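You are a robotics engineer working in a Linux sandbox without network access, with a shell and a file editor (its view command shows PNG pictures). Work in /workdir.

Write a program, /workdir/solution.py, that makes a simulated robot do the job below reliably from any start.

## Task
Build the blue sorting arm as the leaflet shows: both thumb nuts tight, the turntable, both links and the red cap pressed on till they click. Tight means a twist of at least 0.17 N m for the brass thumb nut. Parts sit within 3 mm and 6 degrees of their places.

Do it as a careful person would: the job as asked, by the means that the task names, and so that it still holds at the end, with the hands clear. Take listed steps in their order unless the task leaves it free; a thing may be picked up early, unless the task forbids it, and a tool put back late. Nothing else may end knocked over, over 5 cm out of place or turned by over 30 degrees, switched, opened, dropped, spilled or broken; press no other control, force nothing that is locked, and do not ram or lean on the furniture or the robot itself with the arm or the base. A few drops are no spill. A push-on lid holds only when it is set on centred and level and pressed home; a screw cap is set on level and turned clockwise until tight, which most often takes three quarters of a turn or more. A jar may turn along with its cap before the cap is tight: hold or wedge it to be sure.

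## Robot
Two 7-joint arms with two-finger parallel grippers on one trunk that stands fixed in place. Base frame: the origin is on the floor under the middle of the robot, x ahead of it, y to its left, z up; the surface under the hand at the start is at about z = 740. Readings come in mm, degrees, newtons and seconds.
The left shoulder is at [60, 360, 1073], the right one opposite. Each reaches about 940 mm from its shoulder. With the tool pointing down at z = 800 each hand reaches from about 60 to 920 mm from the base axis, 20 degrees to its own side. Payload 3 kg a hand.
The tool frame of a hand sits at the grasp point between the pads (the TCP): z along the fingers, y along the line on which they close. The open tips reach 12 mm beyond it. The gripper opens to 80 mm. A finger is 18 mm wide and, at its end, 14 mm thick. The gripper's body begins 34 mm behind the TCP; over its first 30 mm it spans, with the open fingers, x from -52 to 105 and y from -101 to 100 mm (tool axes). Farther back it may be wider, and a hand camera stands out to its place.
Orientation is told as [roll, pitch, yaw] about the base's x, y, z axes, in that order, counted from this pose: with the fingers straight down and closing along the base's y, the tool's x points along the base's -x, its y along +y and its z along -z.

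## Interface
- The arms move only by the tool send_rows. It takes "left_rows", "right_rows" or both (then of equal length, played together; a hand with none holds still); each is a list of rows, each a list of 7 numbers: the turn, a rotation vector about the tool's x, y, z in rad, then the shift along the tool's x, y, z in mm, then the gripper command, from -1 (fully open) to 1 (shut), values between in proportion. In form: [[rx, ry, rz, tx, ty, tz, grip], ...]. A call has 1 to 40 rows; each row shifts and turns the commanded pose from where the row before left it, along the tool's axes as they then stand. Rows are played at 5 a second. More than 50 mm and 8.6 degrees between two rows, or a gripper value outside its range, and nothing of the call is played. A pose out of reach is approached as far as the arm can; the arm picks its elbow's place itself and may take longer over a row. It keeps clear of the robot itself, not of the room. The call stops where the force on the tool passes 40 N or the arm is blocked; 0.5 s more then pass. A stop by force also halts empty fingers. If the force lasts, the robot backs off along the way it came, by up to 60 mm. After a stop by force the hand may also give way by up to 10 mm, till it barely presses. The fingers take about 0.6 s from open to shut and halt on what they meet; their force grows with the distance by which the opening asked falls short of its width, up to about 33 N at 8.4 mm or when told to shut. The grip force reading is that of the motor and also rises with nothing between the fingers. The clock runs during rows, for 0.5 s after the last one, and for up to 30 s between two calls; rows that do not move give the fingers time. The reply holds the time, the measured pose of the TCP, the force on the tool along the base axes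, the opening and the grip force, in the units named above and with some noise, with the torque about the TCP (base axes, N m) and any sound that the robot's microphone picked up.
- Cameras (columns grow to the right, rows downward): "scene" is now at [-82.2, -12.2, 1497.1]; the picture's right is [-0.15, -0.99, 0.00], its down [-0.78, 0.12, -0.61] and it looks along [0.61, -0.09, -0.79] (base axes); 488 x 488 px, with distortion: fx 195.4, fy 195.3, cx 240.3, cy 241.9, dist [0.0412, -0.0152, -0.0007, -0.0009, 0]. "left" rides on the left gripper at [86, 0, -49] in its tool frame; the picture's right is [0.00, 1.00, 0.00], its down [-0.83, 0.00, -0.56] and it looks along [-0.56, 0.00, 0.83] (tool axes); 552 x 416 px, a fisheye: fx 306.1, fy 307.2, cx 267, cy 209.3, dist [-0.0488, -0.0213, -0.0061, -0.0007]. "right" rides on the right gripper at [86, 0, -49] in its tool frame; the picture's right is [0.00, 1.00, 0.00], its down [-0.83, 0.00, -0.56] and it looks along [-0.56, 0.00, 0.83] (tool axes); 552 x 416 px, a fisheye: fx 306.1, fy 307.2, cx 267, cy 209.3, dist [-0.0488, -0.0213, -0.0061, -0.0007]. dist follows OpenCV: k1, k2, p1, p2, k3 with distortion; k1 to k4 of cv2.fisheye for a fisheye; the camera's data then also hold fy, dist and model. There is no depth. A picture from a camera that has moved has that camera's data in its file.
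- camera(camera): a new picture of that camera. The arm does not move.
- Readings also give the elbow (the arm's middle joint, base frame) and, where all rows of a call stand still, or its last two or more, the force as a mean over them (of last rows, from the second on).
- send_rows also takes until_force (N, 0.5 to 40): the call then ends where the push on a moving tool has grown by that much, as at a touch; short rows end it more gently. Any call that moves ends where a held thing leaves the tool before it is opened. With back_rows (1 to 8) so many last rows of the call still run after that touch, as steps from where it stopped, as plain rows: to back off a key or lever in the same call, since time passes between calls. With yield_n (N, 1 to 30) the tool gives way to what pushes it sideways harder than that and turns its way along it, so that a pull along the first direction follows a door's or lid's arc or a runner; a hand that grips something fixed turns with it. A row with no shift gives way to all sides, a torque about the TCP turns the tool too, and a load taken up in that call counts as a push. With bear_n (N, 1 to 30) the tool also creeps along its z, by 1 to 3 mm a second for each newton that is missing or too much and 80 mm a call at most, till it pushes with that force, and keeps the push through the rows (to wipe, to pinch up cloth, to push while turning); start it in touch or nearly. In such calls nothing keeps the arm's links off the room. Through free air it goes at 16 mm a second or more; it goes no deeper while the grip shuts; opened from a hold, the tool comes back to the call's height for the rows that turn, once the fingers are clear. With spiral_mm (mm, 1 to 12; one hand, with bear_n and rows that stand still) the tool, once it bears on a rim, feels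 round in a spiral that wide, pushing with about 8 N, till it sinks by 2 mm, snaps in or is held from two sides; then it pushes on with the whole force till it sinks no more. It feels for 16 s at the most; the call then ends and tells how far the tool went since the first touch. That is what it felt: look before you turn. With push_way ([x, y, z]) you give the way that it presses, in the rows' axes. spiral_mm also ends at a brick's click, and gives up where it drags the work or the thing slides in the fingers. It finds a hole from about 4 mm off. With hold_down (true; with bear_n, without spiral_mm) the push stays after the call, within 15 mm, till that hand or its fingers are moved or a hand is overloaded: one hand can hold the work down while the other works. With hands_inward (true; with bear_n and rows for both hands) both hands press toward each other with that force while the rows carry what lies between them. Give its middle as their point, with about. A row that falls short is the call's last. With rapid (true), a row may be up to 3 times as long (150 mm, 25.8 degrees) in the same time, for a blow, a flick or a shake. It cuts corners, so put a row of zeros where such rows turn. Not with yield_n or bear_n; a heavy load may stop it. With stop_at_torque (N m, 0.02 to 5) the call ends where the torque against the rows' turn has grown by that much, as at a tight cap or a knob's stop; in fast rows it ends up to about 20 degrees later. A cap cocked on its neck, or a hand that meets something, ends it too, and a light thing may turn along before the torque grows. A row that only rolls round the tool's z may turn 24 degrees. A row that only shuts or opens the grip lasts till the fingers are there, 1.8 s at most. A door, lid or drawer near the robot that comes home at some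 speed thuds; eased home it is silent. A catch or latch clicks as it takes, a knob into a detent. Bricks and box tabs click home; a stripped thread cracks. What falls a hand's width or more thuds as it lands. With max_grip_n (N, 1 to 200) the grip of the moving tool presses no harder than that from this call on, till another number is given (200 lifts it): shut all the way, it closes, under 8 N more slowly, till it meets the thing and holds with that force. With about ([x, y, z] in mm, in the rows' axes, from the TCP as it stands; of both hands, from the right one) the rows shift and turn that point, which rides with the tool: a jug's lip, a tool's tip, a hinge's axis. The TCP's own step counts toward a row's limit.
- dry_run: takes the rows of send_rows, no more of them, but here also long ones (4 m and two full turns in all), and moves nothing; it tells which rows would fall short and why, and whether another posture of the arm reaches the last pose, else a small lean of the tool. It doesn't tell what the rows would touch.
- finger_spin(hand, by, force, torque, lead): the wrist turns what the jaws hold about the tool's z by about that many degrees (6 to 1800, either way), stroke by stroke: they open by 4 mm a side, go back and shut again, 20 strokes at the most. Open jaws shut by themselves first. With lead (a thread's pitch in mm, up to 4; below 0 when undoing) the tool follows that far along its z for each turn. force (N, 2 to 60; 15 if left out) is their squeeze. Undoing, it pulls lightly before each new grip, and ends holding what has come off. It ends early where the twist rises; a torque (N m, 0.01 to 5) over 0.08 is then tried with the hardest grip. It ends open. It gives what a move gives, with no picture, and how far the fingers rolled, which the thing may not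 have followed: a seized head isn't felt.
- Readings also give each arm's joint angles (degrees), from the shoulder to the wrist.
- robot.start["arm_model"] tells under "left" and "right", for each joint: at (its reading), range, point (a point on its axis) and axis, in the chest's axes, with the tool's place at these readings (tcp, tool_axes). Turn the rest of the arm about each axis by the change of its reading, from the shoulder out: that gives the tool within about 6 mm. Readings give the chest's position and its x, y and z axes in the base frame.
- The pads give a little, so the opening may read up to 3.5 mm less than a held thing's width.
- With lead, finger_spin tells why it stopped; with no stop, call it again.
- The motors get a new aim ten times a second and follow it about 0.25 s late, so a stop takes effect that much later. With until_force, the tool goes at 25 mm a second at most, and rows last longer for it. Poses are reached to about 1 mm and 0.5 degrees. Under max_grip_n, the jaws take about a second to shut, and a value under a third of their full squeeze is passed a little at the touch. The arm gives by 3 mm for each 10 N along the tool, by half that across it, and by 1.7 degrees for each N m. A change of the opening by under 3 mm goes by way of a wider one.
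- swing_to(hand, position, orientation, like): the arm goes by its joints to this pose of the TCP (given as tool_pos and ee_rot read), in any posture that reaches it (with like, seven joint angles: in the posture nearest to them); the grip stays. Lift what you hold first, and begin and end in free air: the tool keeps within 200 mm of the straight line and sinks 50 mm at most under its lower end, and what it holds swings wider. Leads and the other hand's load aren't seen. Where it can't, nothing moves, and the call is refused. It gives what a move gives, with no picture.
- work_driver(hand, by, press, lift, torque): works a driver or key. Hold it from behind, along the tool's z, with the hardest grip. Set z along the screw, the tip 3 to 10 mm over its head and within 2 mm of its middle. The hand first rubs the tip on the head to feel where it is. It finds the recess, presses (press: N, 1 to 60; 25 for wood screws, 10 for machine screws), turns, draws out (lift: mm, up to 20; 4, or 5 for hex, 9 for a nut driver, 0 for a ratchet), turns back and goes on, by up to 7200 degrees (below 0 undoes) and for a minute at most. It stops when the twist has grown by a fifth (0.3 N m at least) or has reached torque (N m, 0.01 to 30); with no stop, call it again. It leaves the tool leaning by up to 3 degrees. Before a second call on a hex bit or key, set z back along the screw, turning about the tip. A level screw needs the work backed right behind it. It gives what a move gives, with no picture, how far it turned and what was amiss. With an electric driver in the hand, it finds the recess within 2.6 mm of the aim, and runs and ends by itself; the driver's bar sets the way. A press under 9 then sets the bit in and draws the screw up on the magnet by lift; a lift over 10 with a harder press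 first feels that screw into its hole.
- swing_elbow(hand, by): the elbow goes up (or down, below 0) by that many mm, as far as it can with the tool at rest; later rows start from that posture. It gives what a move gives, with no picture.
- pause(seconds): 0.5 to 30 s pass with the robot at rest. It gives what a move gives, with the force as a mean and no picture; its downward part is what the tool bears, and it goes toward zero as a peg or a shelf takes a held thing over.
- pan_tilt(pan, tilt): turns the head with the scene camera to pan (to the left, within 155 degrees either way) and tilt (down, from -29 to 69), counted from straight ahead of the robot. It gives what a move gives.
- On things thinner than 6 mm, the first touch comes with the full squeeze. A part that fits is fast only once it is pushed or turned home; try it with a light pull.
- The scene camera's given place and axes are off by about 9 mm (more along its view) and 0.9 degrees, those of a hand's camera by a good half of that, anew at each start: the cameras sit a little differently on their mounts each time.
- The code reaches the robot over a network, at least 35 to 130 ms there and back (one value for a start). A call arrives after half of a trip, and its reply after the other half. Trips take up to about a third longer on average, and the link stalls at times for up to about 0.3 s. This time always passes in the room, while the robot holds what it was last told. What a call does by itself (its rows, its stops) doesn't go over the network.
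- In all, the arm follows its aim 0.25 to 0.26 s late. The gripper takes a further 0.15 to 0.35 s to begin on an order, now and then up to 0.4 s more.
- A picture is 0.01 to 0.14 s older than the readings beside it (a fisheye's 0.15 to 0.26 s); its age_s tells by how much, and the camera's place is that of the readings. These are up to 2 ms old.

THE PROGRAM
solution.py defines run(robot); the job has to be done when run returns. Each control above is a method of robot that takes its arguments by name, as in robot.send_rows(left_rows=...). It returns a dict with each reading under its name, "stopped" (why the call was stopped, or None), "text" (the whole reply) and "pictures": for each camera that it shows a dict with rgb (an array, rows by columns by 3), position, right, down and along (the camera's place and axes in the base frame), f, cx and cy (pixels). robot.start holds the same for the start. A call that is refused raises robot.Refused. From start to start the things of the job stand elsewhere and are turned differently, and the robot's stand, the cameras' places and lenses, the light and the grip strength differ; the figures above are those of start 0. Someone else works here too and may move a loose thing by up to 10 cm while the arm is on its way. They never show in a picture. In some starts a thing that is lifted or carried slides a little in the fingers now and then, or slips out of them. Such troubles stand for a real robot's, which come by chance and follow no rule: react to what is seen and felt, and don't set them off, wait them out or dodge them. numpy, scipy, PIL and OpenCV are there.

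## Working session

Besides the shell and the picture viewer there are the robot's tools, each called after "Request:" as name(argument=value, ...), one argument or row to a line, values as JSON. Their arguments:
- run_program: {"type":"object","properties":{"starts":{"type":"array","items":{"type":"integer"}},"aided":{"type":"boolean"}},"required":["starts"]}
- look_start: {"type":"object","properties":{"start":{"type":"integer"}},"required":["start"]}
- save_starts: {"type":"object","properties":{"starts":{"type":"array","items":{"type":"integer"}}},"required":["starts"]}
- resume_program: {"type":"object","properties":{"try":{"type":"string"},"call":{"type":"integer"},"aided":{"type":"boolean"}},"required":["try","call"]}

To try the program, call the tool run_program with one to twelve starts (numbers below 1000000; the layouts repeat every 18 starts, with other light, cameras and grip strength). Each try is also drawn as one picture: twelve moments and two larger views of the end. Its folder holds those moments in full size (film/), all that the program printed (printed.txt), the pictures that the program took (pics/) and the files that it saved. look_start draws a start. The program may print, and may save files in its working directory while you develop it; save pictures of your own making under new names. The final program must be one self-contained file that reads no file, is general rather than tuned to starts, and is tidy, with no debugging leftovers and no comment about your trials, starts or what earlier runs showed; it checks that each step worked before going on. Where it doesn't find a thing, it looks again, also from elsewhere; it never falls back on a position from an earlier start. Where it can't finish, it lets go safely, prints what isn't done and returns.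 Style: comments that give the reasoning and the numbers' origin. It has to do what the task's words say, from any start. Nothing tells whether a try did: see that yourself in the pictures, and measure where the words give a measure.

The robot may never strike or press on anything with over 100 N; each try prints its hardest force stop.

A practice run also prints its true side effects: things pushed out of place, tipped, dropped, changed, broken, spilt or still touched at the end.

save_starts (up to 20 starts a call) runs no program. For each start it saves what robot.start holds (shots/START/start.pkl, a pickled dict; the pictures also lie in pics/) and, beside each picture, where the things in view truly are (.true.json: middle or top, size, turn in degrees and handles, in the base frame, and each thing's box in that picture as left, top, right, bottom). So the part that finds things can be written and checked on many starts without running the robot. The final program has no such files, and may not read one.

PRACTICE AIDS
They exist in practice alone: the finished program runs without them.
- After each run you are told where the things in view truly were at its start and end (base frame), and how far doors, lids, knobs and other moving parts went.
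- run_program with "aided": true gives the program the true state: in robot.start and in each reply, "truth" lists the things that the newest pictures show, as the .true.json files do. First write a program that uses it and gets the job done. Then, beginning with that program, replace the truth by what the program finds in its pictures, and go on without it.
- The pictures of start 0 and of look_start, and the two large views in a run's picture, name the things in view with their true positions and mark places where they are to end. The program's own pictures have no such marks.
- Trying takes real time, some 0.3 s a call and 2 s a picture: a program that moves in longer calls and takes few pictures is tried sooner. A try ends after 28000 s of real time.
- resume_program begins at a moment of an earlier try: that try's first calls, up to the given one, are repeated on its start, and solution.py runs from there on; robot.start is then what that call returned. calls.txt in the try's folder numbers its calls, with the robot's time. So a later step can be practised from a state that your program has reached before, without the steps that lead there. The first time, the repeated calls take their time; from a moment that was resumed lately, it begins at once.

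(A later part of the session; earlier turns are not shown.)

```bash
cd /workdir && cat src/10_geometry.py src/20_kit.py
```

```text
"""Build the blue sorting arm as its leaflet shows.

The hand cameras are first calibrated on the kit's base.  Then each part, in the leaflet's order,
is found and measured by fitting its model to the pictures, carried with a grip that is clear at
both ends, felt into its place, and looked at again.  A part that lies the wrong way up is first
set down the right way; one that slid, fell or did not go home is found and fitted anew.

Lengths are in mm, angles in degrees, forces in N.  A pose is a 4 x 4 matrix in the base frame.
"""
import functools
import itertools
import math

import cv2
import numpy as np
from scipy.spatial import ConvexHull, cKDTree
from scipy.spatial.transform import Rotation


class Trouble(Exception):
    """An attempt has failed; after a fresh look another may succeed."""


# --------------------------------------------------------------------------------------------
# Poses
# --------------------------------------------------------------------------------------------

X, Y, Z = np.eye(3)
SAME = np.eye(4)


def norm(v):
    return np.linalg.norm(v, axis=-1)


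def unit(v):
    v = np.asarray(v, float)
    return v / (norm(v)[..., None] + 1e-12)


def angle(a, b):
    return np.degrees(np.arccos(np.clip((unit(a) * unit(b)).sum(-1), -1, 1)))


def frame(axes=None, place=(0, 0, 0)):
    pose = np.eye(4)
    if axes is not None:
        pose[:3, :3] = axes
    pose[:3, 3] = place
    return pose


def shift(*place):
    return frame(None, place if len(place) == 3 else place[0])


def spin(axis, degrees, about=(0, 0, 0)):
    axes = Rotation.from_rotvec(unit(axis) * math.radians(degrees)).as_matrix()
    return frame(axes, about - axes @ about)


def align(a, b, about=(0, 0, 0)):
    """The smallest turn that takes direction a to b."""
    axis = np.cross(unit(a), unit(b))
    if norm(axis) < 1e-6:
        axis = np.cross(a, X if abs(unit(a)[0]) < 0.9 else Y)
    return spin(axis, angle(a, b), about)


def inv(pose):
    return frame(pose[:3, :3].T, -pose[:3, :3].T @ pose[:3, 3])


def apply(pose, points):
    return np.asarray(points) @ pose[:3, :3].T + pose[:3, 3]


def twist(v):
    """Pose from a shift and a rotation vector (rad); untwist is the reverse."""
    return frame(Rotation.from_rotvec(v[3:]).as_matrix(), v[:3])


def untwist(pose):
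    return np.r_[pose[:3, 3], Rotation.from_matrix(pose[:3, :3]).as_rotvec()]


def apart(a, b, point=(0, 0, 0)):
    """Distance (of a point that rides with them) and angle between two poses."""
    cosine = (np.trace(a[:3, :3].T @ b[:3, :3]) - 1) / 2
    return norm(apply(a, point) - apply(b, point)), math.degrees(math.acos(np.clip(cosine, -1, 1)))


def between(a, b, step, turn=8.0):
    """Poses on the straight way from a to b, without a, at most step mm and turn degrees apart."""
    way = untwist(inv(a) @ b)
    count = max(1, math.ceil(max(norm(way[:3]) / step, math.degrees(norm(way[3:])) / turn)))
    return [a @ twist(way * k / count) for k in range(1, count + 1)]


# --------------------------------------------------------------------------------------------
# Shapes: unions of convex prisms with holes
# --------------------------------------------------------------------------------------------

class Solid:
    """A convex body between two outlines.  Paint only adds edges and colour to a face."""

    def __init__(self, low, high, colour=None, holes=(), smooth=False, paint=False):
        self.low, self.high, self.colour = low, high, colour
        self.holes, self.smooth, self.paint = holes, smooth, paint
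        self.corners = np.vstack([low, high])
        end = np.cross(low[1] - low[0], low[2] - low[1])
        normals = unit(np.vstack([np.cross(np.roll(low, -1, 0) - low, high - low), end, end]))
        on = np.vstack([low, low[:1], high[:1]])
        normals *= np.sign(((on - self.corners.mean(0)) * normals).sum(1))[:, None]
        self.planes = np.c_[normals, (normals * on).sum(1)]

    def edges(self, step):
        """Points along the edges, each with the edge's direction."""
        found = [np.zeros((0, 6))]
        if self.smooth:
            for ring in (self.low, self.high):
                middle = ring.mean(0)
                u, v = ring[0] - middle, ring[len(ring) // 4] - middle
                count = max(8, round(2 * math.pi * norm(u) / step))
                a = (np.arange(count)[:, None] + 0.5) * 2 * math.pi / count
                found.append(np.c_[middle + u * np.cos(a) + v * np.sin(a),
                                   unit(v * np.cos(a) - u * np.sin(a))])
            return np.vstack(found)
        ends = np.vstack([np.roll(self.low, -1, 0), np.roll(self.high, -1, 0), self.high])
        for a, b in zip(np.vstack([self.low, self.high, self.low]), ends):
            count = max(round(norm(b - a) / step), int(norm(b - a) > 2.2))
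            along = (np.arange(count)[:, None] + 0.5) / max(count, 1)
            found.append(np.c_[a + (b - a) * along, np.tile(unit(b - a), (count, 1))])
        return np.vstack(found)

    def skin(self, step):
        """Points on all faces and edges."""
        def spread(a, b):
            count = math.ceil(np.max(norm(b - a)) / step) + 1
            return np.linspace(a, b, count).reshape(-1, 3)

        rims = [spread(ring, np.roll(ring, -1, 0)) for ring in (self.low, self.high)]
        return np.vstack([spread(*rims)] + [spread(rim, rim.mean(0) + 0 * rim) for rim in rims])


def prism(outline, start, end, axis='z', colour=None, **more):
    """An outline drawn out along an axis: (x, y) along z, (x, z) along y."""
    order = {'z': [0, 1, 2], 'y': [0, 2, 1]}[axis]
    low, high = (np.c_[outline, np.full(len(outline), float(h))][:, order] for h in (start, end))
    return Solid(low, high, colour, **more)


def box(xs, ys, zs, colour=None, **more):
    """Each extent is a pair of limits, or a width about zero."""
    (x0, x1), (y0, y1), zs = (sorted(v) if np.ndim(v) else (-v / 2, v / 2) for v in (xs, ys, zs))
    return prism([(x0, y0), (x1, y0), (x1, y1), (x0, y1)], *zs, 'z', colour, **more)


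def rod(diameter, start, end, colour=None, at=(0, 0), axis='z', **more):
    a = np.linspace(0, 2 * math.pi, 24 if diameter > 12 else 12, endpoint=False)
    ring = np.c_[np.cos(a), np.sin(a)] * diameter / 2 + at
    return prism(ring, start, end, axis, colour, smooth=True, **more)


def around(middle, width):
    return middle - width / 2, middle + width / 2


def thin(points, cell):
    """One point of each cell of a grid."""
    return points[np.unique(np.round(points / cell).astype(int), axis=0, return_index=True)[1]]


class Shape:
    """Solids together, with what the cameras and the collision tests need of them."""

    def __init__(self, solids, step=2.0):
        self.solids, self.step = solids, step
        self.bodies = [s for s in solids if not s.paint]
        self.holes = [(i, hole) for i, body in enumerate(self.bodies) for hole in body.holes]
        every = self.bodies + [hole for _, hole in self.holes]
        self.planes = np.vstack([s.planes for s in every])
        self.first = np.cumsum([0] + [len(s.planes) for s in every])[:-1]
        self.sign = np.where(np.arange(len(self.planes)) < sum(len(s.planes) for s in self.bodies), 1, -1)
        self.corners = np.vstack([s.corners for s in self.bodies])
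        self.low, self.high = self.corners.min(0), self.corners.max(0)
        self.middle = (self.low + self.high) / 2
        self.radius = norm(self.corners - self.middle).max()

    def inside(self, points):
        within = np.maximum.reduceat(points @ self.planes[:, :3].T - self.planes[:, 3], self.first, 1) < 1e-6
        for j, (i, _) in enumerate(self.holes, len(self.bodies)):
            within[:, i] &= ~within[:, j]
        return within[:, :len(self.bodies)].any(1)

    def hides(self, points, eye, slack=0.2):
        """Which points the shape hides from the eye; slack keeps it from hiding its own skin."""
        gap = self.planes[:, 3] - slack * self.sign - points @ self.planes[:, :3].T
        rate = (eye - points) @ self.planes[:, :3].T + 1e-9
        cut = gap / rate
        enter = np.maximum(np.maximum.reduceat(np.where(rate < 0, cut, -1e9), self.first, 1), 0)
        leave = np.minimum(np.minimum.reduceat(np.where(rate > 0, cut, 1e9), self.first, 1), 1)
        hit = enter < leave
        for j, (i, _) in enumerate(self.holes, len(self.bodies)):
            hit[:, i] &= (enter[:, j] > enter[:, i]) | (leave[:, j] < leave[:, i])
        return hit[:, :len(self.bodies)].any(1)

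    def edges(self):
        """True edges only: a small ring round a seam between flush solids lies just half inside."""
        found = []
        a = np.arange(24)[:, None] * math.pi / 12 + 0.1
        for solid in self.solids + [hole for _, hole in self.holes]:
            edge = solid.edges(self.step)
            u = unit(np.cross(edge[:, 3:], (0.31, 0.53, 0.79)))[:, None]
            ring = edge[:, None, :3] + 0.45 * (u * np.cos(a) + np.cross(edge[:, None, 3:], u) * np.sin(a))
            count = self.inside(ring.reshape(-1, 3)).reshape(-1, 24).sum(1)
            found.append(edge[solid.paint | ((count % 24 > 0) & (abs(count - 12) > 1))])
        return np.vstack(found)

    def shafts(self):
        """Points along the axes of the round bodies, with direction and radius."""
        found = [np.zeros((0, 7))]
        for body in self.bodies:
            if body.smooth:
                a, b = body.low.mean(0), body.high.mean(0)
                count = max(1, round(norm(b - a) / self.step))
                points = a + (b - a) * (np.arange(count)[:, None] + 0.5) / count
                found.append(np.c_[points, np.tile([*unit(b - a), norm(body.low[0] - a)], (count, 1))])
        return np.vstack(found)

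    def lines(self, eye):
        """The edges, and the outlines of the round bodies as seen from the eye."""
        middle, axis, radius = self.shafts[:, :3], self.shafts[:, 3:6], self.shafts[:, 6:]
        out = eye - middle
        out -= axis * (out * axis).sum(1, keepdims=True)
        near = np.minimum(radius / (norm(out)[:, None] + 1e-9), 1)
        side = np.cross(axis, unit(out)) * np.sqrt(1 - near ** 2)
        return np.vstack([self.edges] + [np.c_[middle + radius * (unit(out) * near + k * side), axis]
                                         for k in (1, -1)])

    def cloud(self):
        """Points on the surface, dense along the edges, for collision tests.  Slabs add edges only."""
        faces = [thin(s.skin(3.0), 5.0) for s in self.bodies if np.sort(np.ptp(s.corners, axis=0))[1] < 100]
        edges = [s.edges(2.5)[:, :3] for s in self.bodies]
        return thin(np.vstack([self.corners] + edges + faces), 1.6)
# --------------------------------------------------------------------------------------------
# The kit.  Sizes were measured in close pictures of the parts.  Each part is drawn as it stands
# in the finished arm, with its origin underneath: x runs from the rest post to the large servo,
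# y along the two studs.
# --------------------------------------------------------------------------------------------

TABLE = 740.0   # from the task
MAT = 9.0       # thickness of the board on which the kit is laid out
BOTH = (1, -1)

BASE = Shape([box((-130, 60), 150, (0, 8), 'white'),
              box(around(10, 48.7), 28.6, (8, 21), 'white', holes=[box(around(10, 41), 21.4, (8, 21))]),
              *[rod(13.8, 8, 44, 'white', (0, 56 * k)) for k in BOTH],
              *[rod(6, 44, 60, 'steel', (0, 56 * k)) for k in BOTH],
              rod(11.8, 8, 55, 'white', (-110, 0)),
              rod(27, 55, 65.5, 'white', (-110, 0), holes=[rod(21, 59, 65.5, None, (-110, 0))])], 3.0)


def slotted_rack(x, y, size, slot):
    return box(around(x, size[0]), around(y, size[1]), (0, size[2]), 'wood',
               holes=[box(around(x, slot[0]), around(y, slot[1]), (0, size[2]))])


# The board and its racks, about the place where the base stands on it.
BOARD = Shape([box((-200, 140), 680, (-MAT, 0), 'board')], 10.0)
RACKS = Shape([*[slotted_rack(60, y, (59.5, 16.3, 11.6), (50.7, 7.7)) for y in (300, 245)],
               *[slotted_rack(75, y, (29.2, 17.2, 19.7), (20.8, 8.6)) for y in (185, 135)],
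               *[box(around(-155, 50), around(235 + 35 * k, 7.7), (0, 8), 'wood') for k in BOTH],
               box(around(-20, 21.5), around(-235, 36), (0, 8), 'wood'),
               *[box(around(90, 21.5), around(-235 + 38 * k, 8), (0, 65), 'wood',
                     holes=[box(around(90, 8), around(-235 + 38 * k, 8), (58, 65))]) for k in BOTH]], 3.0)

# The leaflet, about the middle of its foot; it leans back by 30 degrees.
LEAFLET = Shape([box((0, 3), 420, (0, 340), 'white')], 10.0)
LEAFLET_LEAN = spin(Y, 30)


class Kind:
    """A kind of part.

    spins: into how many equal steps its symmetry about z divides a turn (12 stands for round).
    flips: whether it is the same upside down.
    holds: where the pads can take it: (point, closing axis, width, cost).
    """

    def __init__(self, name, colour, solids, holds, spins=1, flips=False, step=2.0):
        self.name, self.colour, self.holds = name, colour, holds
        self.shape, self.round = Shape(solids, step), spins == 12
        overs = [SAME, spin(Y, 180, self.shape.middle)] if flips else [SAME]
        self.alike = np.array([over @ spin(Z, 360 * k / spins) for over in overs for k in range(spins)])

    def centre(self):
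        """Centre of gravity; steel weighs about six times as much as the plastics."""
        mass = [ConvexHull(s.corners).volume * (6 if s.colour == 'steel' else 1) for s in self.shape.bodies]
        return np.average([s.corners.mean(0) for s in self.shape.bodies], axis=0, weights=mass)

    def rests(self):
        """The poses in which the part lies still on the plane z = 0, the upright one first."""
        found = []
        planes = ConvexHull(self.shape.corners).equations
        for down in planes[np.argsort(planes[:, 2]), :3]:
            if self.round:
                down = np.array([math.hypot(*down[:2]), 0, down[2]])
            if any(angle(self.alike[:, :3, :3] @ down, -pose[2, :3]).min() < 12 for pose in found):
                continue
            pose = self.grounded(align(down, -Z))
            if self.footing(pose) > 0.1 * apply(pose, self.centre)[2]:
                found.append(pose)
        return found

    def grounded(self, pose):
        """The pose moved so that the centre of gravity is over the origin and the part touches z = 0."""
        centre = apply(pose, self.centre)
        return shift(-centre[0], -centre[1], -apply(pose, self.shape.corners)[:, 2].min()) @ pose

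    def footing(self, pose):
        """How far the centre of gravity lies within the footprint of a grounded pose."""
        corners = apply(pose, self.shape.corners)
        feet = corners[corners[:, 2] < 0.5, :2]
        return -ConvexHull(np.vstack([feet + d for d in 0.01 * np.eye(3, 2)])).equations[:, 2].max()

    def nearest(self, pose, to):
        """Of the poses that put the part just where pose does, the one most like another."""
        options = pose @ self.alike
        best = options[np.argmax((options[:, :3, :3] * to[:3, :3]).sum((1, 2)))]
        if self.round:
            turn = best[:3, :3].T @ to[:3, :3]
            best = best @ spin(Z, math.degrees(math.atan2(turn[1, 0] - turn[0, 1], turn[0, 0] + turn[1, 1])))
        return best


SERVO = Kind('large servo', 'black',
             [box((-10, 30), 20, (0, 36), 'black'), box((-17, 37), 20, (27, 29.5), 'black'),
              rod(11, 36, 41, 'black'), box(6, 6, (41, 47.5), 'brass'),
              *[box((-8, 28), (10 * k, 10.3 * k), (2, 12), 'red', paint=True) for k in BOTH]],
             [((10, 0, 28), Y, 20, 0), ((10, 0, 18), Y, 20, 0.5), ((10, 0, 14), X, 40, 1),
              ((10, 0, 8), X, 40, 1), ((19, 0, 18), Z, 36, 2)])

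PLATE = Kind('clamp plate', 'white',
             [box(36, 136, (0, 5), 'white', holes=[rod(14, 0, 5), *[rod(6.7, 0, 5, None, (0, 56 * k)) for k in BOTH]])],
             [((0, 0, 2.5), X, 36, 0), ((0, 20.5, 2.5), X, 36, 0.5), ((0, 40, 2.5), X, 36, 1.5),
              ((8, 25, 2.5), Z, 5, 3)], spins=2, flips=True, step=3.0)

NUT = Kind('thumb nut', 'brass', [rod(24.6, 0, 14, 'brass', holes=[rod(6.3, 0, 14)])],
           [((0, 0, 7), Y, 24.5, 0), ((6, 0, 7), Z, 14, 3)], spins=12, flips=True)

TURNTABLE = Kind('turntable', 'blue',
                 [box(55.7, 84, (0, 6), 'blue', holes=[box(6.5, 6.5, (0, 6))]),
                  *[box(55.7, around(32 * k, 12.5), (6, 20), 'blue', holes=[box(49, around(32 * k, 5.8), (6, 20))])
                    for k in BOTH]],
                 [((0, 0, 3), X, 56, 0), ((0, 32, 10), X, 56, 3), ((0, 32, 15), Y, 12.8, 3),
                  ((18, 0, 3), Z, 6, 4)], spins=2, step=3.0)

SIDE = Kind('side plate', 'blue',
            [box(48, 5, (0, 17.6), 'blue'), *[box((7 * k, 24 * k), 5, (17.6, 47), 'blue') for k in BOTH],
             *[box((7 * k, 17.8 * k), 5, (47, 57), 'blue') for k in BOTH]],
            [((0, 0, 38), X, 48, 0), ((0, 0, 28), X, 48, 0.3), ((15.5, 0, 40), Y, 5, 1.5)], spins=2)

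SMALL = Kind('small servo', 'black',
             [box(12.8, (-15.7, 11.2), (0, 28.5), 'black'),
              *[box((6.4 * k, 11.3 * k), (2.9 * j, 5.4 * j), (0, 28.5), 'white') for k in BOTH for j in BOTH],
              rod(11.5, 11.2, 15.3, 'black', (0, 22), 'y'), box(5.7, (15.3, 20.7), around(22, 5.7), 'brass')],
             [((0, -11.5, 20), X, 13, 0), ((0, -11.5, 12), X, 13, 0.5), ((0, 2.5, 22), Y, 36.8, 1.5),
              ((0, 0, 14), X, 23, 2), ((0, -3, 14.3), Z, 28.8, 2)])

BRIDGE = Kind('bridge', 'blue',
              [box(48, 79, (0, 5), 'blue', holes=[box(37, around(32 * k, 6), (0, 5)) for k in BOTH]),
               box(10, 30, (5, 17), 'blue')],
              [((0, 0, 12), X, 10, 0), ((0, 0, 12), Y, 30, 0.5), ((0, 0, 2.5), X, 48, 1.5),
               ((15, 0, 2.5), Z, 5, 4)], spins=2, step=3.0)

# The link is pressed on at its hole, so a grip costs the more the farther it is from there.
LINK = Kind('link', 'blue',
            [box(18, 6, (0, 71), 'blue', holes=[prism([(-3.4, 5.6), (3.4, 5.6), (3.4, 12.4), (-3.4, 12.4)], -3, 3, 'y')]),
             *[prism([(2.7 * k, 71), (9 * k, 71), (9 * k, 84), (5.7 * k, 84)], -3, 3, 'y', 'blue') for k in BOTH]],
            [*[((0, 0, z), Y, 6, z / 20 - 2) for z in (46, 52, 60)],
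             *[((0, 0, z), X, 18, z / 12) for z in (12, 24, 36, 48, 60)]], spins=2)

MAGNET = Kind('electromagnet', 'steel', [rod(20, 0, 16, 'steel'), rod(5, 16, 62.5, 'steel')],
              [((0, 0, 32), Y, 5, 0), ((0, 0, 42), Y, 5, 0.5), ((0, 0, 22), Y, 5, 0.5), ((0, 0, 9), Y, 20, 0)],
              spins=12)

HEAD = Kind('wooden head', 'orange', [box(26, 26, (0, 30), 'orange', holes=[rod(6.2, 0, 30)])],
            [((0, 0, 20), Y, 26, 0), ((0, 0, 14), Y, 26, 0.2), ((4, 0, 15), Z, 30, 3)], spins=4, flips=True)

FOREARM = Kind('forearm', 'blue',
               [box(30, 28, (0, 4.5), 'blue', holes=[rod(6.5, 0, 4.5)]), box((60, 70), 20, (24.5, 32), 'blue'),
                *[prism([(15, 0), (117, 46), (117, 59), (15, 10)], 10 * k, 14 * k, 'y', 'blue') for k in BOTH],
                rod(4.5, -62, 62, 'steel', (109.7, 52), 'y')],
               [((65, 0, 28.5), Y, 28, 0), ((80, 0, 36), Y, 28, 0.5), ((48, 0, 20.5), Y, 28, 1)], step=3.0)

CAP = Kind('red cap', 'red', [rod(16, 0, 13.5, 'red', holes=[rod(5.5, 0, 11.5)])],
           [((0, 0, 7), Y, 16, 0), ((0, 0, 7), Z, 14, 3)], spins=12)


class Thing:
    """A shape at a pose; the pose is None while it is not known."""

    def __init__(self, shape, pose=None):
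        self.shape, self.pose = shape, pose

    @property
    def middle(self):
        return apply(self.pose, self.shape.middle)


class Part(Thing):
    """One part and how it is fitted.

    place: its pose on the base; rack: its pose on the board as the kit is laid out, if it has one.
    way, lead: the direction in which it goes home, and for how far it is guided on that way.
    mates: the parts that decide where it goes, since they have some play on the base.
    """

    def __init__(self, kind, place, lead, mates=(), rack=None, way=-Z, clicks=False, side=0):
        super().__init__(kind.shape)
        self.kind, self.place, self.lead, self.mates = kind, place, lead, mates
        self.rack, self.way, self.clicks = rack, way, clicks
        self.name = ('', 'left ', 'right ')[side] + kind.name
        self.fitted, self.last_seen = False, None


def leaflet_steps():
    """The parts in the leaflet's order.  Heights add up from the sizes above."""
    def facing(k):
        return spin(Z, 0 if k > 0 else 180)

    servo = Part(SERVO, shift(0, 0, 8), 13)
    plate = Part(PLATE, shift(0, 0, 44), 17, rack=shift(-155, 235, 8))
    nuts = [Part(NUT, shift(0, 56 * k, 49), 12, side=k) for k in BOTH]
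    turntable = Part(TURNTABLE, shift(0, 0, 50), 6, [servo], clicks=True)
    sides = [Part(SIDE, shift(0, 32 * k, 56), 14, [turntable], shift(60, y, 0), side=k)
             for k, y in ((-1, 245), (1, 300))]
    smalls = [Part(SMALL, shift(0, 32 * k, 74) @ facing(k), 40, [side], shift(-20, y, 0) @ facing(k), side=k)
              for k, y, side in zip((-1, 1), (215, 290), sides)]
    bridge = Part(BRIDGE, shift(0, 0, 103), 11, sides)
    links = [Part(LINK, shift(0, 50.5 * k, 87), 6, [small], shift(75, y, 0), -k * Y, True, k)
             for k, y, small in zip((-1, 1), (135, 185), smalls)]
    magnet = Part(MAGNET, shift(-110, 0, 59), 7)
    head = Part(HEAD, shift(-110, 0, 75), 47, [magnet])
    forearm = Part(FOREARM, shift(-110, 0, 105), 17, [magnet], shift(-20, -235, 8))
    cap = Part(CAP, shift(-110, 0, 110), 12, [magnet], clicks=True)
    return [servo, plate, *nuts, turntable, *sides, *smalls, bridge, *links, magnet, head, forearm, cap]
```

```bash
cd /workdir && cat src/30_arm.py src/40_room.py src/50_camera.py
```

```text
# --------------------------------------------------------------------------------------------
# The arms
# --------------------------------------------------------------------------------------------

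POINTING_DOWN = frame(np.diag([-1.0, 1.0, -1.0]))   # the tool at roll, pitch and yaw zero
WIDEST = 80.0


class Chain:
    """The joints of one arm, to foresee what it can reach and where its links will be."""

    def __init__(self, model, chest):
        self.zero = np.radians(model['at'])
        low, high = np.radians(model['range']).T
        self.middle, self.span = (low + high) / 2, (high - low) / 2
        self.axes = unit(np.array(model['axis']) @ chest[:3, :3].T)
        self.points = apply(chest, model['point'])
        self.tool = chest @ frame(np.array(model['tool_axes']).T, model['tcp'])
        self.cross = np.cross(np.eye(3), self.axes[:, None])
        self.shoulder = self.points[0]
        self.wrist = apply(inv(self.tool), self.points[6])

    def place(self, joints):
        """Axes and points of the joints, and the tool's pose, for many sets of joint angles."""
        a = (joints - self.zero)[..., None, None]
        turns = np.eye(3) + np.sin(a) * self.cross + (1 - np.cos(a)) * (self.cross @ self.cross)
        axes, points = np.zeros((2, len(joints), 7, 3))
        moved = np.tile(SAME, (len(joints), 1, 1))
        for j in range(7):
            axes[:, j] = moved[:, :3, :3] @ self.axes[j]
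            points[:, j] = moved[:, :3, :3] @ self.points[j] + moved[:, :3, 3]
            moved[:, :3, :3] = moved[:, :3, :3] @ turns[:, j]
            moved[:, :3, 3] = points[:, j] - moved[:, :3, :3] @ self.points[j]
        return axes, points, moved @ self.tool

    def solve(self, poses, joints=None):
        """Joint angles for the poses, and how many degrees they keep from the limits (-1: no reach).

        Damped least squares; the spare joint keeps the upper arm untwisted and the joints off their limits.
        """
        fresh = joints is None
        if fresh:
            joints = self.upright(poses)
        for _ in range(22 if fresh else 10):
            axes, points, tool = self.place(joints)
            turn = Rotation.from_matrix(poses[:, :3, :3] @ tool[:, :3, :3].transpose(0, 2, 1)).as_rotvec()
            miss = np.c_[(poses[:, :3, 3] - tool[:, :3, 3]) / 300, turn]
            rates = np.concatenate([np.cross(axes, tool[:, None, :3, 3] - points) / 300, axes], 2)
            wish = -0.25 * np.clip((joints - self.middle) / self.span, -1.05, 1.05) ** 9 * (np.arange(7) < 6)
            wish[:, 2] -= 0.1 * joints[:, 2]
            left = miss - (wish[:, None] @ rates)[:, 0]
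            gram = rates.transpose(0, 2, 1) @ rates + 2e-4 * np.eye(6)
            step = wish + (rates @ np.linalg.solve(gram, left[..., None]))[..., 0]
            joints = joints + step * np.minimum(1, 0.4 / (abs(step).max(1, keepdims=True) + 1e-9))
        if fresh:
            joints = self.middle + (joints - self.middle + math.pi) % (2 * math.pi) - math.pi
        room = np.degrees(self.span - abs(joints - self.middle))
        # The elbow is straight some 21 degrees before its limit; near there the arm loses its reach.
        room[:, 3] = np.minimum(room[:, 3], np.degrees(joints[:, 3] - self.middle[3] + self.span[3]) - 30)
        return joints, np.where(norm(miss) < 0.01, room.min(1), -1)

    def upright(self, poses):
        """First guesses: the posture of the start, swung toward the wrist and rolled like the tool."""
        def bearing(v):
            return np.arctan2(v[..., 1], v[..., 0])

        joints = np.tile(self.zero, (len(poses), 1))
        wrists = poses[:, :3, :3] @ self.wrist + poses[:, :3, 3]
        swing = bearing(wrists - self.shoulder) - bearing(self.tool[:3, 3] - self.shoulder)
        turn = poses[:, :3, :3] @ self.tool[:3, :3].T
        roll = np.arctan2(turn[:, 1, 0] - turn[:, 0, 1], turn[:, 0, 0] + turn[:, 1, 1])
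        joints[:, 0] += swing * np.sign(self.axes[0, 2])
        joints[:, 6] += (roll - swing) * np.sign(self.axes[6, 2])
        return joints

    def balls(self, joints):
        """Centres of balls of radius LINK_RADIUS that cover the links from the gripper to the shoulder."""
        _, points, tool = self.place(joints)
        flange = tool[:, :3, 3] - 125 * tool[:, :3, 2]
        stations = [flange, points[:, 6], points[:, 4], points[:, 3], points[:, 0]]
        return np.concatenate([np.linspace(a, b, n, endpoint=False, axis=1)
                               for a, b, n in zip(stations, stations[1:], (2, 2, 6, 4))], 1)


LINK_RADIUS = 62.0


@functools.lru_cache(maxsize=256)
def hand_boxes(inner, outer, sweep=0):
    """The gripper as boxes (middles, half sizes) in tool axes; y stands for both sides.

    The fingers cover all openings from inner to outer; sweep draws the hand out backward, to
    cover its way in.  Sizes are from the task, the fingers' bend from a picture.
    """
    a, b = inner / 2, outer / 2
    limits = np.array([[(-9, 9), (a, b + 14), (-11, 12)],
                       [(-9.5, 9.5), (a + 2, b + 22), (-22, -11)],
                       [(-10, 10), (a + 12, b + 27), (-34, -22)],
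                       [(-32, 32), (-101, 101), (-100, -34)],
                       [(-52, 0), (-20, 20), (-92, -48)],
                       [(0, 105), (-17, 17), (-100, -34)]], float)
    limits[:, 2, 0] -= sweep
    return limits.mean(2), np.diff(limits)[..., 0] / 2


def hand_corners(boxes):
    corners = boxes[0][:, None] + boxes[1][:, None] * np.array(list(itertools.product(BOTH, repeat=3)))
    return np.vstack([corners.reshape(-1, 3), corners[:3].reshape(-1, 3) * (1, -1, 1)])


def hand_gap(tools, boxes, points):
    """For each tool pose, how far the nearest of the points stays outside the hand."""
    gaps = np.full(len(tools), 99.0)
    if len(points):
        points = points.T.astype(np.float32)
        for i in range(0, len(tools), 32):
            back = tools[i:i + 32, :3, :3].transpose(0, 2, 1).astype(np.float32)
            local = back @ points - back @ tools[i:i + 32, :3, 3:].astype(np.float32)
            x, y, z = local[:, 0], abs(local[:, 1]), local[:, 2]
            for middle, half in zip(boxes[0].tolist(), boxes[1].tolist()):
                out = np.maximum(np.maximum(abs(x - middle[0]) - half[0], abs(y - middle[1]) - half[1]),
                                 abs(z - middle[2]) - half[2])
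                gaps[i:i + 32] = np.minimum(gaps[i:i + 32], out.min(1))
    return gaps


class Arm:
    """One arm with its latest readings, its camera, and the part it holds."""

    def __init__(self, robot, side):
        start = robot.start
        self.robot, self.side = robot, side
        self.chain = Chain(start['arm_model'][side], frame(np.array(start['chest axes']).T, start['chest position']))
        self.part = None     # the part in the fingers
        self.hold = None     # its pose in tool axes
        self.clicked = False
        self.read(start)
        self.aim = self.pose
        self.asked = self.opening
        self.camera = Camera(start['pictures'][side], self.pose)

    def read(self, reply):
        def value(name):
            return np.array(reply[f'{self.side}_{name}'], float)

        self.pose = frame(Rotation.from_euler('xyz', value('ee_rot'), degrees=True).as_matrix(),
                          value('tool_pos')) @ POINTING_DOWN
        self.joints = np.radians(value('joint angles'))
        self.force = value('mean force' if f'{self.side}_mean force' in reply else 'force')
        self.torque, self.opening = value('ft_torque'), float(value('opening'))
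        self.stopped = reply.get('stopped') or ''
        self.clicked |= any(word in str(reply.get('heard')) for word in ('snap', 'click'))

    def rows(self, poses, start):
        grip = float(np.clip(1 - 2 * self.asked / WIDEST, -1, 1))
        steps = [untwist(inv(a) @ b).tolist() for a, b in zip([start, *poses], poses)]
        return [[*step[3:], *step[:3], grip] for step in steps]

    def send(self, poses=(), still=2, **options):
        """Go through the poses, then stand still for some rows, since the arm follows late."""
        poses = [*poses] + [poses[-1] if len(poses) else self.aim] * still
        for i in range(0, len(poses), 40):
            batch = poses[i:i + 40]
            self.read(self.robot.send_rows(**{self.side + '_rows': self.rows(batch, self.aim)}, **options))
            # The joints stick and slip by about a millimetre round the commanded pose.  Taking
            # half of the miss into the aim removes a steady offset without chasing that scatter.
            miss = untwist(inv(batch[-1]) @ self.pose)
            astray = self.stopped or 'bear_n' in options or norm(miss[:3]) > 5 or norm(miss[3:]) > 0.05
            self.aim = self.pose if astray else batch[-1] @ twist(miss * (0.5 if i + 40 >= len(poses) else 0))
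            if self.stopped:
                break
        if self.part and self.opening < 1.5:
            part, self.part = self.part, None
            raise Dropped(part, self.pose @ self.hold)

    def reaches(self, poses, start=None):
        """Ask the robot whether it can go through the poses."""
        poses = poses[:-1][::math.ceil(len(poses) / 36)] + poses[-1:]
        reply = self.robot.dry_run(**{self.side + '_rows': self.rows(poses, self.aim if start is None else start)})
        return 'short by' not in reply['text']

    def glide(self, pose, step=8.0, **options):
        """A straight move.  The usual 8 mm a row is slow enough for the force stop to keep a bump light."""
        self.send(between(self.aim, pose, step), **options)

    def settle(self, pose, within=0.6, tries=4):
        """Repeat a short move till the scatter of the joints happens to be small."""
        for _ in range(tries):
            distance, turn = apart(self.pose, pose)
            if distance < within and turn < 0.6:
                break
            self.aim = self.pose @ twist(untwist(inv(self.pose) @ self.aim) * 0.4)
            self.glide(pose)

    def open(self, width):
        self.asked = min(width, WIDEST)
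        self.send(still=1)


class Dropped(Trouble):
    """The part has left the fingers; it was last at the given pose."""

    def __init__(self, part, pose):
        super().__init__('it slipped out of the fingers')
        part.pose, part.last_seen = None, apply(pose, part.shape.middle)
# --------------------------------------------------------------------------------------------
# What is known of the room, and ways through it
# --------------------------------------------------------------------------------------------

class Room:
    def __init__(self, arms):
        self.arms = arms
        self.base, self.board, self.racks, self.leaflet = (Thing(s) for s in (BASE, BOARD, RACKS, LEAFLET))
        self.parts = leaflet_steps()

    def other(self, arm):
        return self.arms[arm is self.arms[0]]

    def things(self, but=None):
        """All that stands at a known place."""
        held = [arm.part for arm in self.arms]
        return [t for t in (self.base, self.board, self.racks, self.leaflet, *self.parts)
                if t.pose is not None and t is not but and t not in held]

    def cloud(self, near, reach, but=None):
        """Surface points of the things, as far as they are within reach of any of the near points."""
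        points = np.vstack([np.zeros((0, 3))] + [apply(t.pose, t.shape.cloud) for t in self.things(but)])
        return points[np.isfinite(cKDTree(near).query(points, distance_upper_bound=reach)[0])]

    def slab_gap(self, points):
        """How far points stay from the table, the board, the base's plate and the leaflet."""
        gap = points[..., 2] - TABLE
        for thing in (self.board, self.base, self.leaflet):
            if thing.pose is not None:
                slab = thing.shape.bodies[0].corners
                local = apply(inv(thing.pose), points) - slab.mean(0)
                gap = np.minimum(gap, (abs(local) - np.ptp(slab, axis=0) / 2).max(-1))
        return gap

    def floor(self, point):
        """Height of the table, board or base's plate under a point."""
        heights = TABLE + np.arange(20, -1, -0.5)
        column = np.c_[np.tile(point[:2], (len(heights), 1)), heights]
        return heights[np.argmax(self.slab_gap(column) <= 0.25)]

    def corner_gap(self, tools, corners):
        return self.slab_gap(corners @ tools[..., :3, :3].swapaxes(-1, -2) + tools[..., None, :3, 3]).min(-1)

    def link_gap(self, arm, joints):
        """How far the links behind the gripper stay from the things and from the other arm."""
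        balls = arm.chain.balls(joints)
        gap = self.slab_gap(balls) - LINK_RADIUS
        low = balls[..., 2] < TABLE + 260   # nothing but the leaflet is higher than 180
        if low.any():
            points = self.cloud(balls[low], 120)
            if len(points):
                gap[low] = np.minimum(gap[low], cKDTree(points).query(balls[low])[0] - LINK_RADIUS)
        other = self.other(arm)
        mine, theirs = (np.concatenate([a.chain.balls(q), self.hand_balls(a, q)], 1)
                        for a, q in ((arm, joints), (other, other.joints[None])))
        return np.minimum(gap.min(1), norm(mine[:, :, None] - theirs[0]).min((1, 2)) - 2 * LINK_RADIUS - 15)

    @staticmethod
    def hand_balls(arm, joints):
        tools = arm.chain.place(joints)[2]
        local = np.array([(0, 55, -65), (0, -55, -65), (55, 0, -65), (0, 0, -35)])
        return local @ tools[:, :3, :3].swapaxes(1, 2) + tools[:, None, :3, 3]

    def gaps(self, arm, tools, joints, opening, load=None):
        """Clearance of the whole arm, and of its load (part, pose in tool axes), at each tool pose."""
        boxes = hand_boxes(0, round(opening))
        points = self.cloud(tools[:, :3, 3] - 30 * tools[:, :3, 2], 175, load and load[0])
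        gap = np.minimum.reduce([hand_gap(tools, boxes, points), self.corner_gap(tools, hand_corners(boxes)),
                                 self.link_gap(arm, joints)])
        if load:
            local = apply(load[1], thin(load[0].shape.cloud, 5.0))
            gap = np.minimum(gap, self.corner_gap(tools, local))
            if len(points):
                carried = local @ tools[:, :3, :3].swapaxes(1, 2) + tools[:, None, :3, 3]
                gap = np.minimum(gap, cKDTree(points).query(carried, distance_upper_bound=60)[0].min(1))
        return gap

    def routes(self, arm, start, end, opening, load=None):
        """Clear ways between two tool poses, as row poses: straight, then over ever higher arches."""
        ends, room = arm.chain.solve(np.array([start, end]))
        if room[1] <= 0:
            return
        top = max(start[2, 3], end[2, 3])
        for height in [None] + [top + lift for lift in (0, 30, 70, 120, 190) if top + lift < 1160 or not lift]:
            a, b = (p if height is None else shift(0, 0, height - p[2, 3]) @ p for p in (start, end))
            # Turning as the joints would, rather than the short way, keeps the wrist within its range.
            count = 2 + int(max(norm(b[:3, 3] - a[:3, 3]) / 11, np.degrees(abs(ends[1] - ends[0])).sum() / 5))
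            guesses = np.linspace(*ends, count)
            across = arm.chain.place(guesses)[2]
            across[:, :3, 3] = np.linspace(a[:3, 3], b[:3, 3], count)
            up, down = between(start, a, 11), between(b, end, 11)
            tools = np.array([start, *up, *across[1:], *down])
            guesses = np.vstack([[ends[0]] * (len(up) + 1), guesses[1:], [ends[1]] * len(down)])
            joints, spare = arm.chain.solve(tools, guesses)
            if spare[len(up) + 3:].min(initial=1) <= 0:
                continue
            gap = self.gaps(arm, tools, joints, opening, load)
            # 16 mm of room on the way; near its ends only as much as they have themselves.
            gone = np.cumsum(np.r_[0, norm(np.diff(tools[:, :3, 3], axis=0))])
            wanted = np.minimum(np.minimum(gap[0] - 1 + 0.1 * gone, gap[-1] - 1 + 0.1 * (gone[-1] - gone)), 16)
            if (gap >= wanted).all():
                yield self.paced(tools, gap)

    @staticmethod
    def paced(tools, gap):
        """Thin a dense way out to rows: long ones in the open, short ones near things."""
        kept = [0]
        for i in range(1, len(tools) - 1):
            distance, turn = apart(tools[kept[-1]], tools[i + 1])
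            if distance > np.clip(gap[kept[-1]:i + 3].min(), 12, 46) or turn > 8.2:
                kept.append(i)
        return [tools[i] for i in kept[1:]] + [tools[-1]]

    def travel(self, arm, pose):
        """Take the hand to a pose by a clear way; False where there is none."""
        load = arm.part and (arm.part, arm.hold)
        for way in itertools.islice(self.routes(arm, arm.aim, pose, max(arm.opening, arm.asked), load), 2):
            if arm.reaches(way):
                way = [p for a, b in zip([arm.aim, *way], way) for p in between(a, b, 48, 8.4)]
                arm.send(way)
                distance, turn = apart(arm.pose, pose)
                if arm.stopped or distance > 8 or turn > 4:
                    raise Trouble(f'the {arm.side} hand was stopped on its way ({arm.stopped or "out of reach"})')
                return True
        return False
# --------------------------------------------------------------------------------------------
# The hand cameras
# --------------------------------------------------------------------------------------------

class Camera:
    """A fisheye on a gripper.  Its given place is some mm off, so the mount gets calibrated."""

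    def __init__(self, picture, tool):
        axes = Rotation.from_matrix(np.array([picture[k] for k in ('right', 'down', 'along')]).T).as_matrix()
        self.given = self.mount = inv(tool) @ frame(axes, picture['position'])
        self.focal = np.array([picture['f'], picture['fy']])
        self.centre = np.array([picture['cx'], picture['cy']])
        self.lens = np.r_[np.array(picture['dist'])[::-1], 1]
        self.size = np.array(picture['rgb'].shape[1::-1])
        # The lens is black beyond about 58 degrees from its axis.
        self.field = 0.93 * self.focal[0]

    def project(self, local):
        off = np.hypot(local[..., 0], local[..., 1]) + 1e-9
        theta = np.arctan2(off, local[..., 2])
        scale = np.where(theta < 1.3, theta * np.polyval(self.lens, theta ** 2), 3.0) / off
        return self.centre + self.focal * scale[..., None] * local[..., :2]

    def rays(self, pixels):
        flat = (pixels - self.centre) / self.focal
        theta = bent = norm(flat)
        for _ in range(8):
            theta = np.minimum(bent / np.polyval(self.lens, theta ** 2), 1.3)
        return np.concatenate([unit(flat) * np.sin(theta)[..., None], np.cos(theta)[..., None]], -1)

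    def covers(self, pixels, margin=4):
        return (((pixels > margin) & (pixels < self.size - 1 - margin)).all(-1)
                & (norm(pixels - self.centre) < self.field - margin))
```

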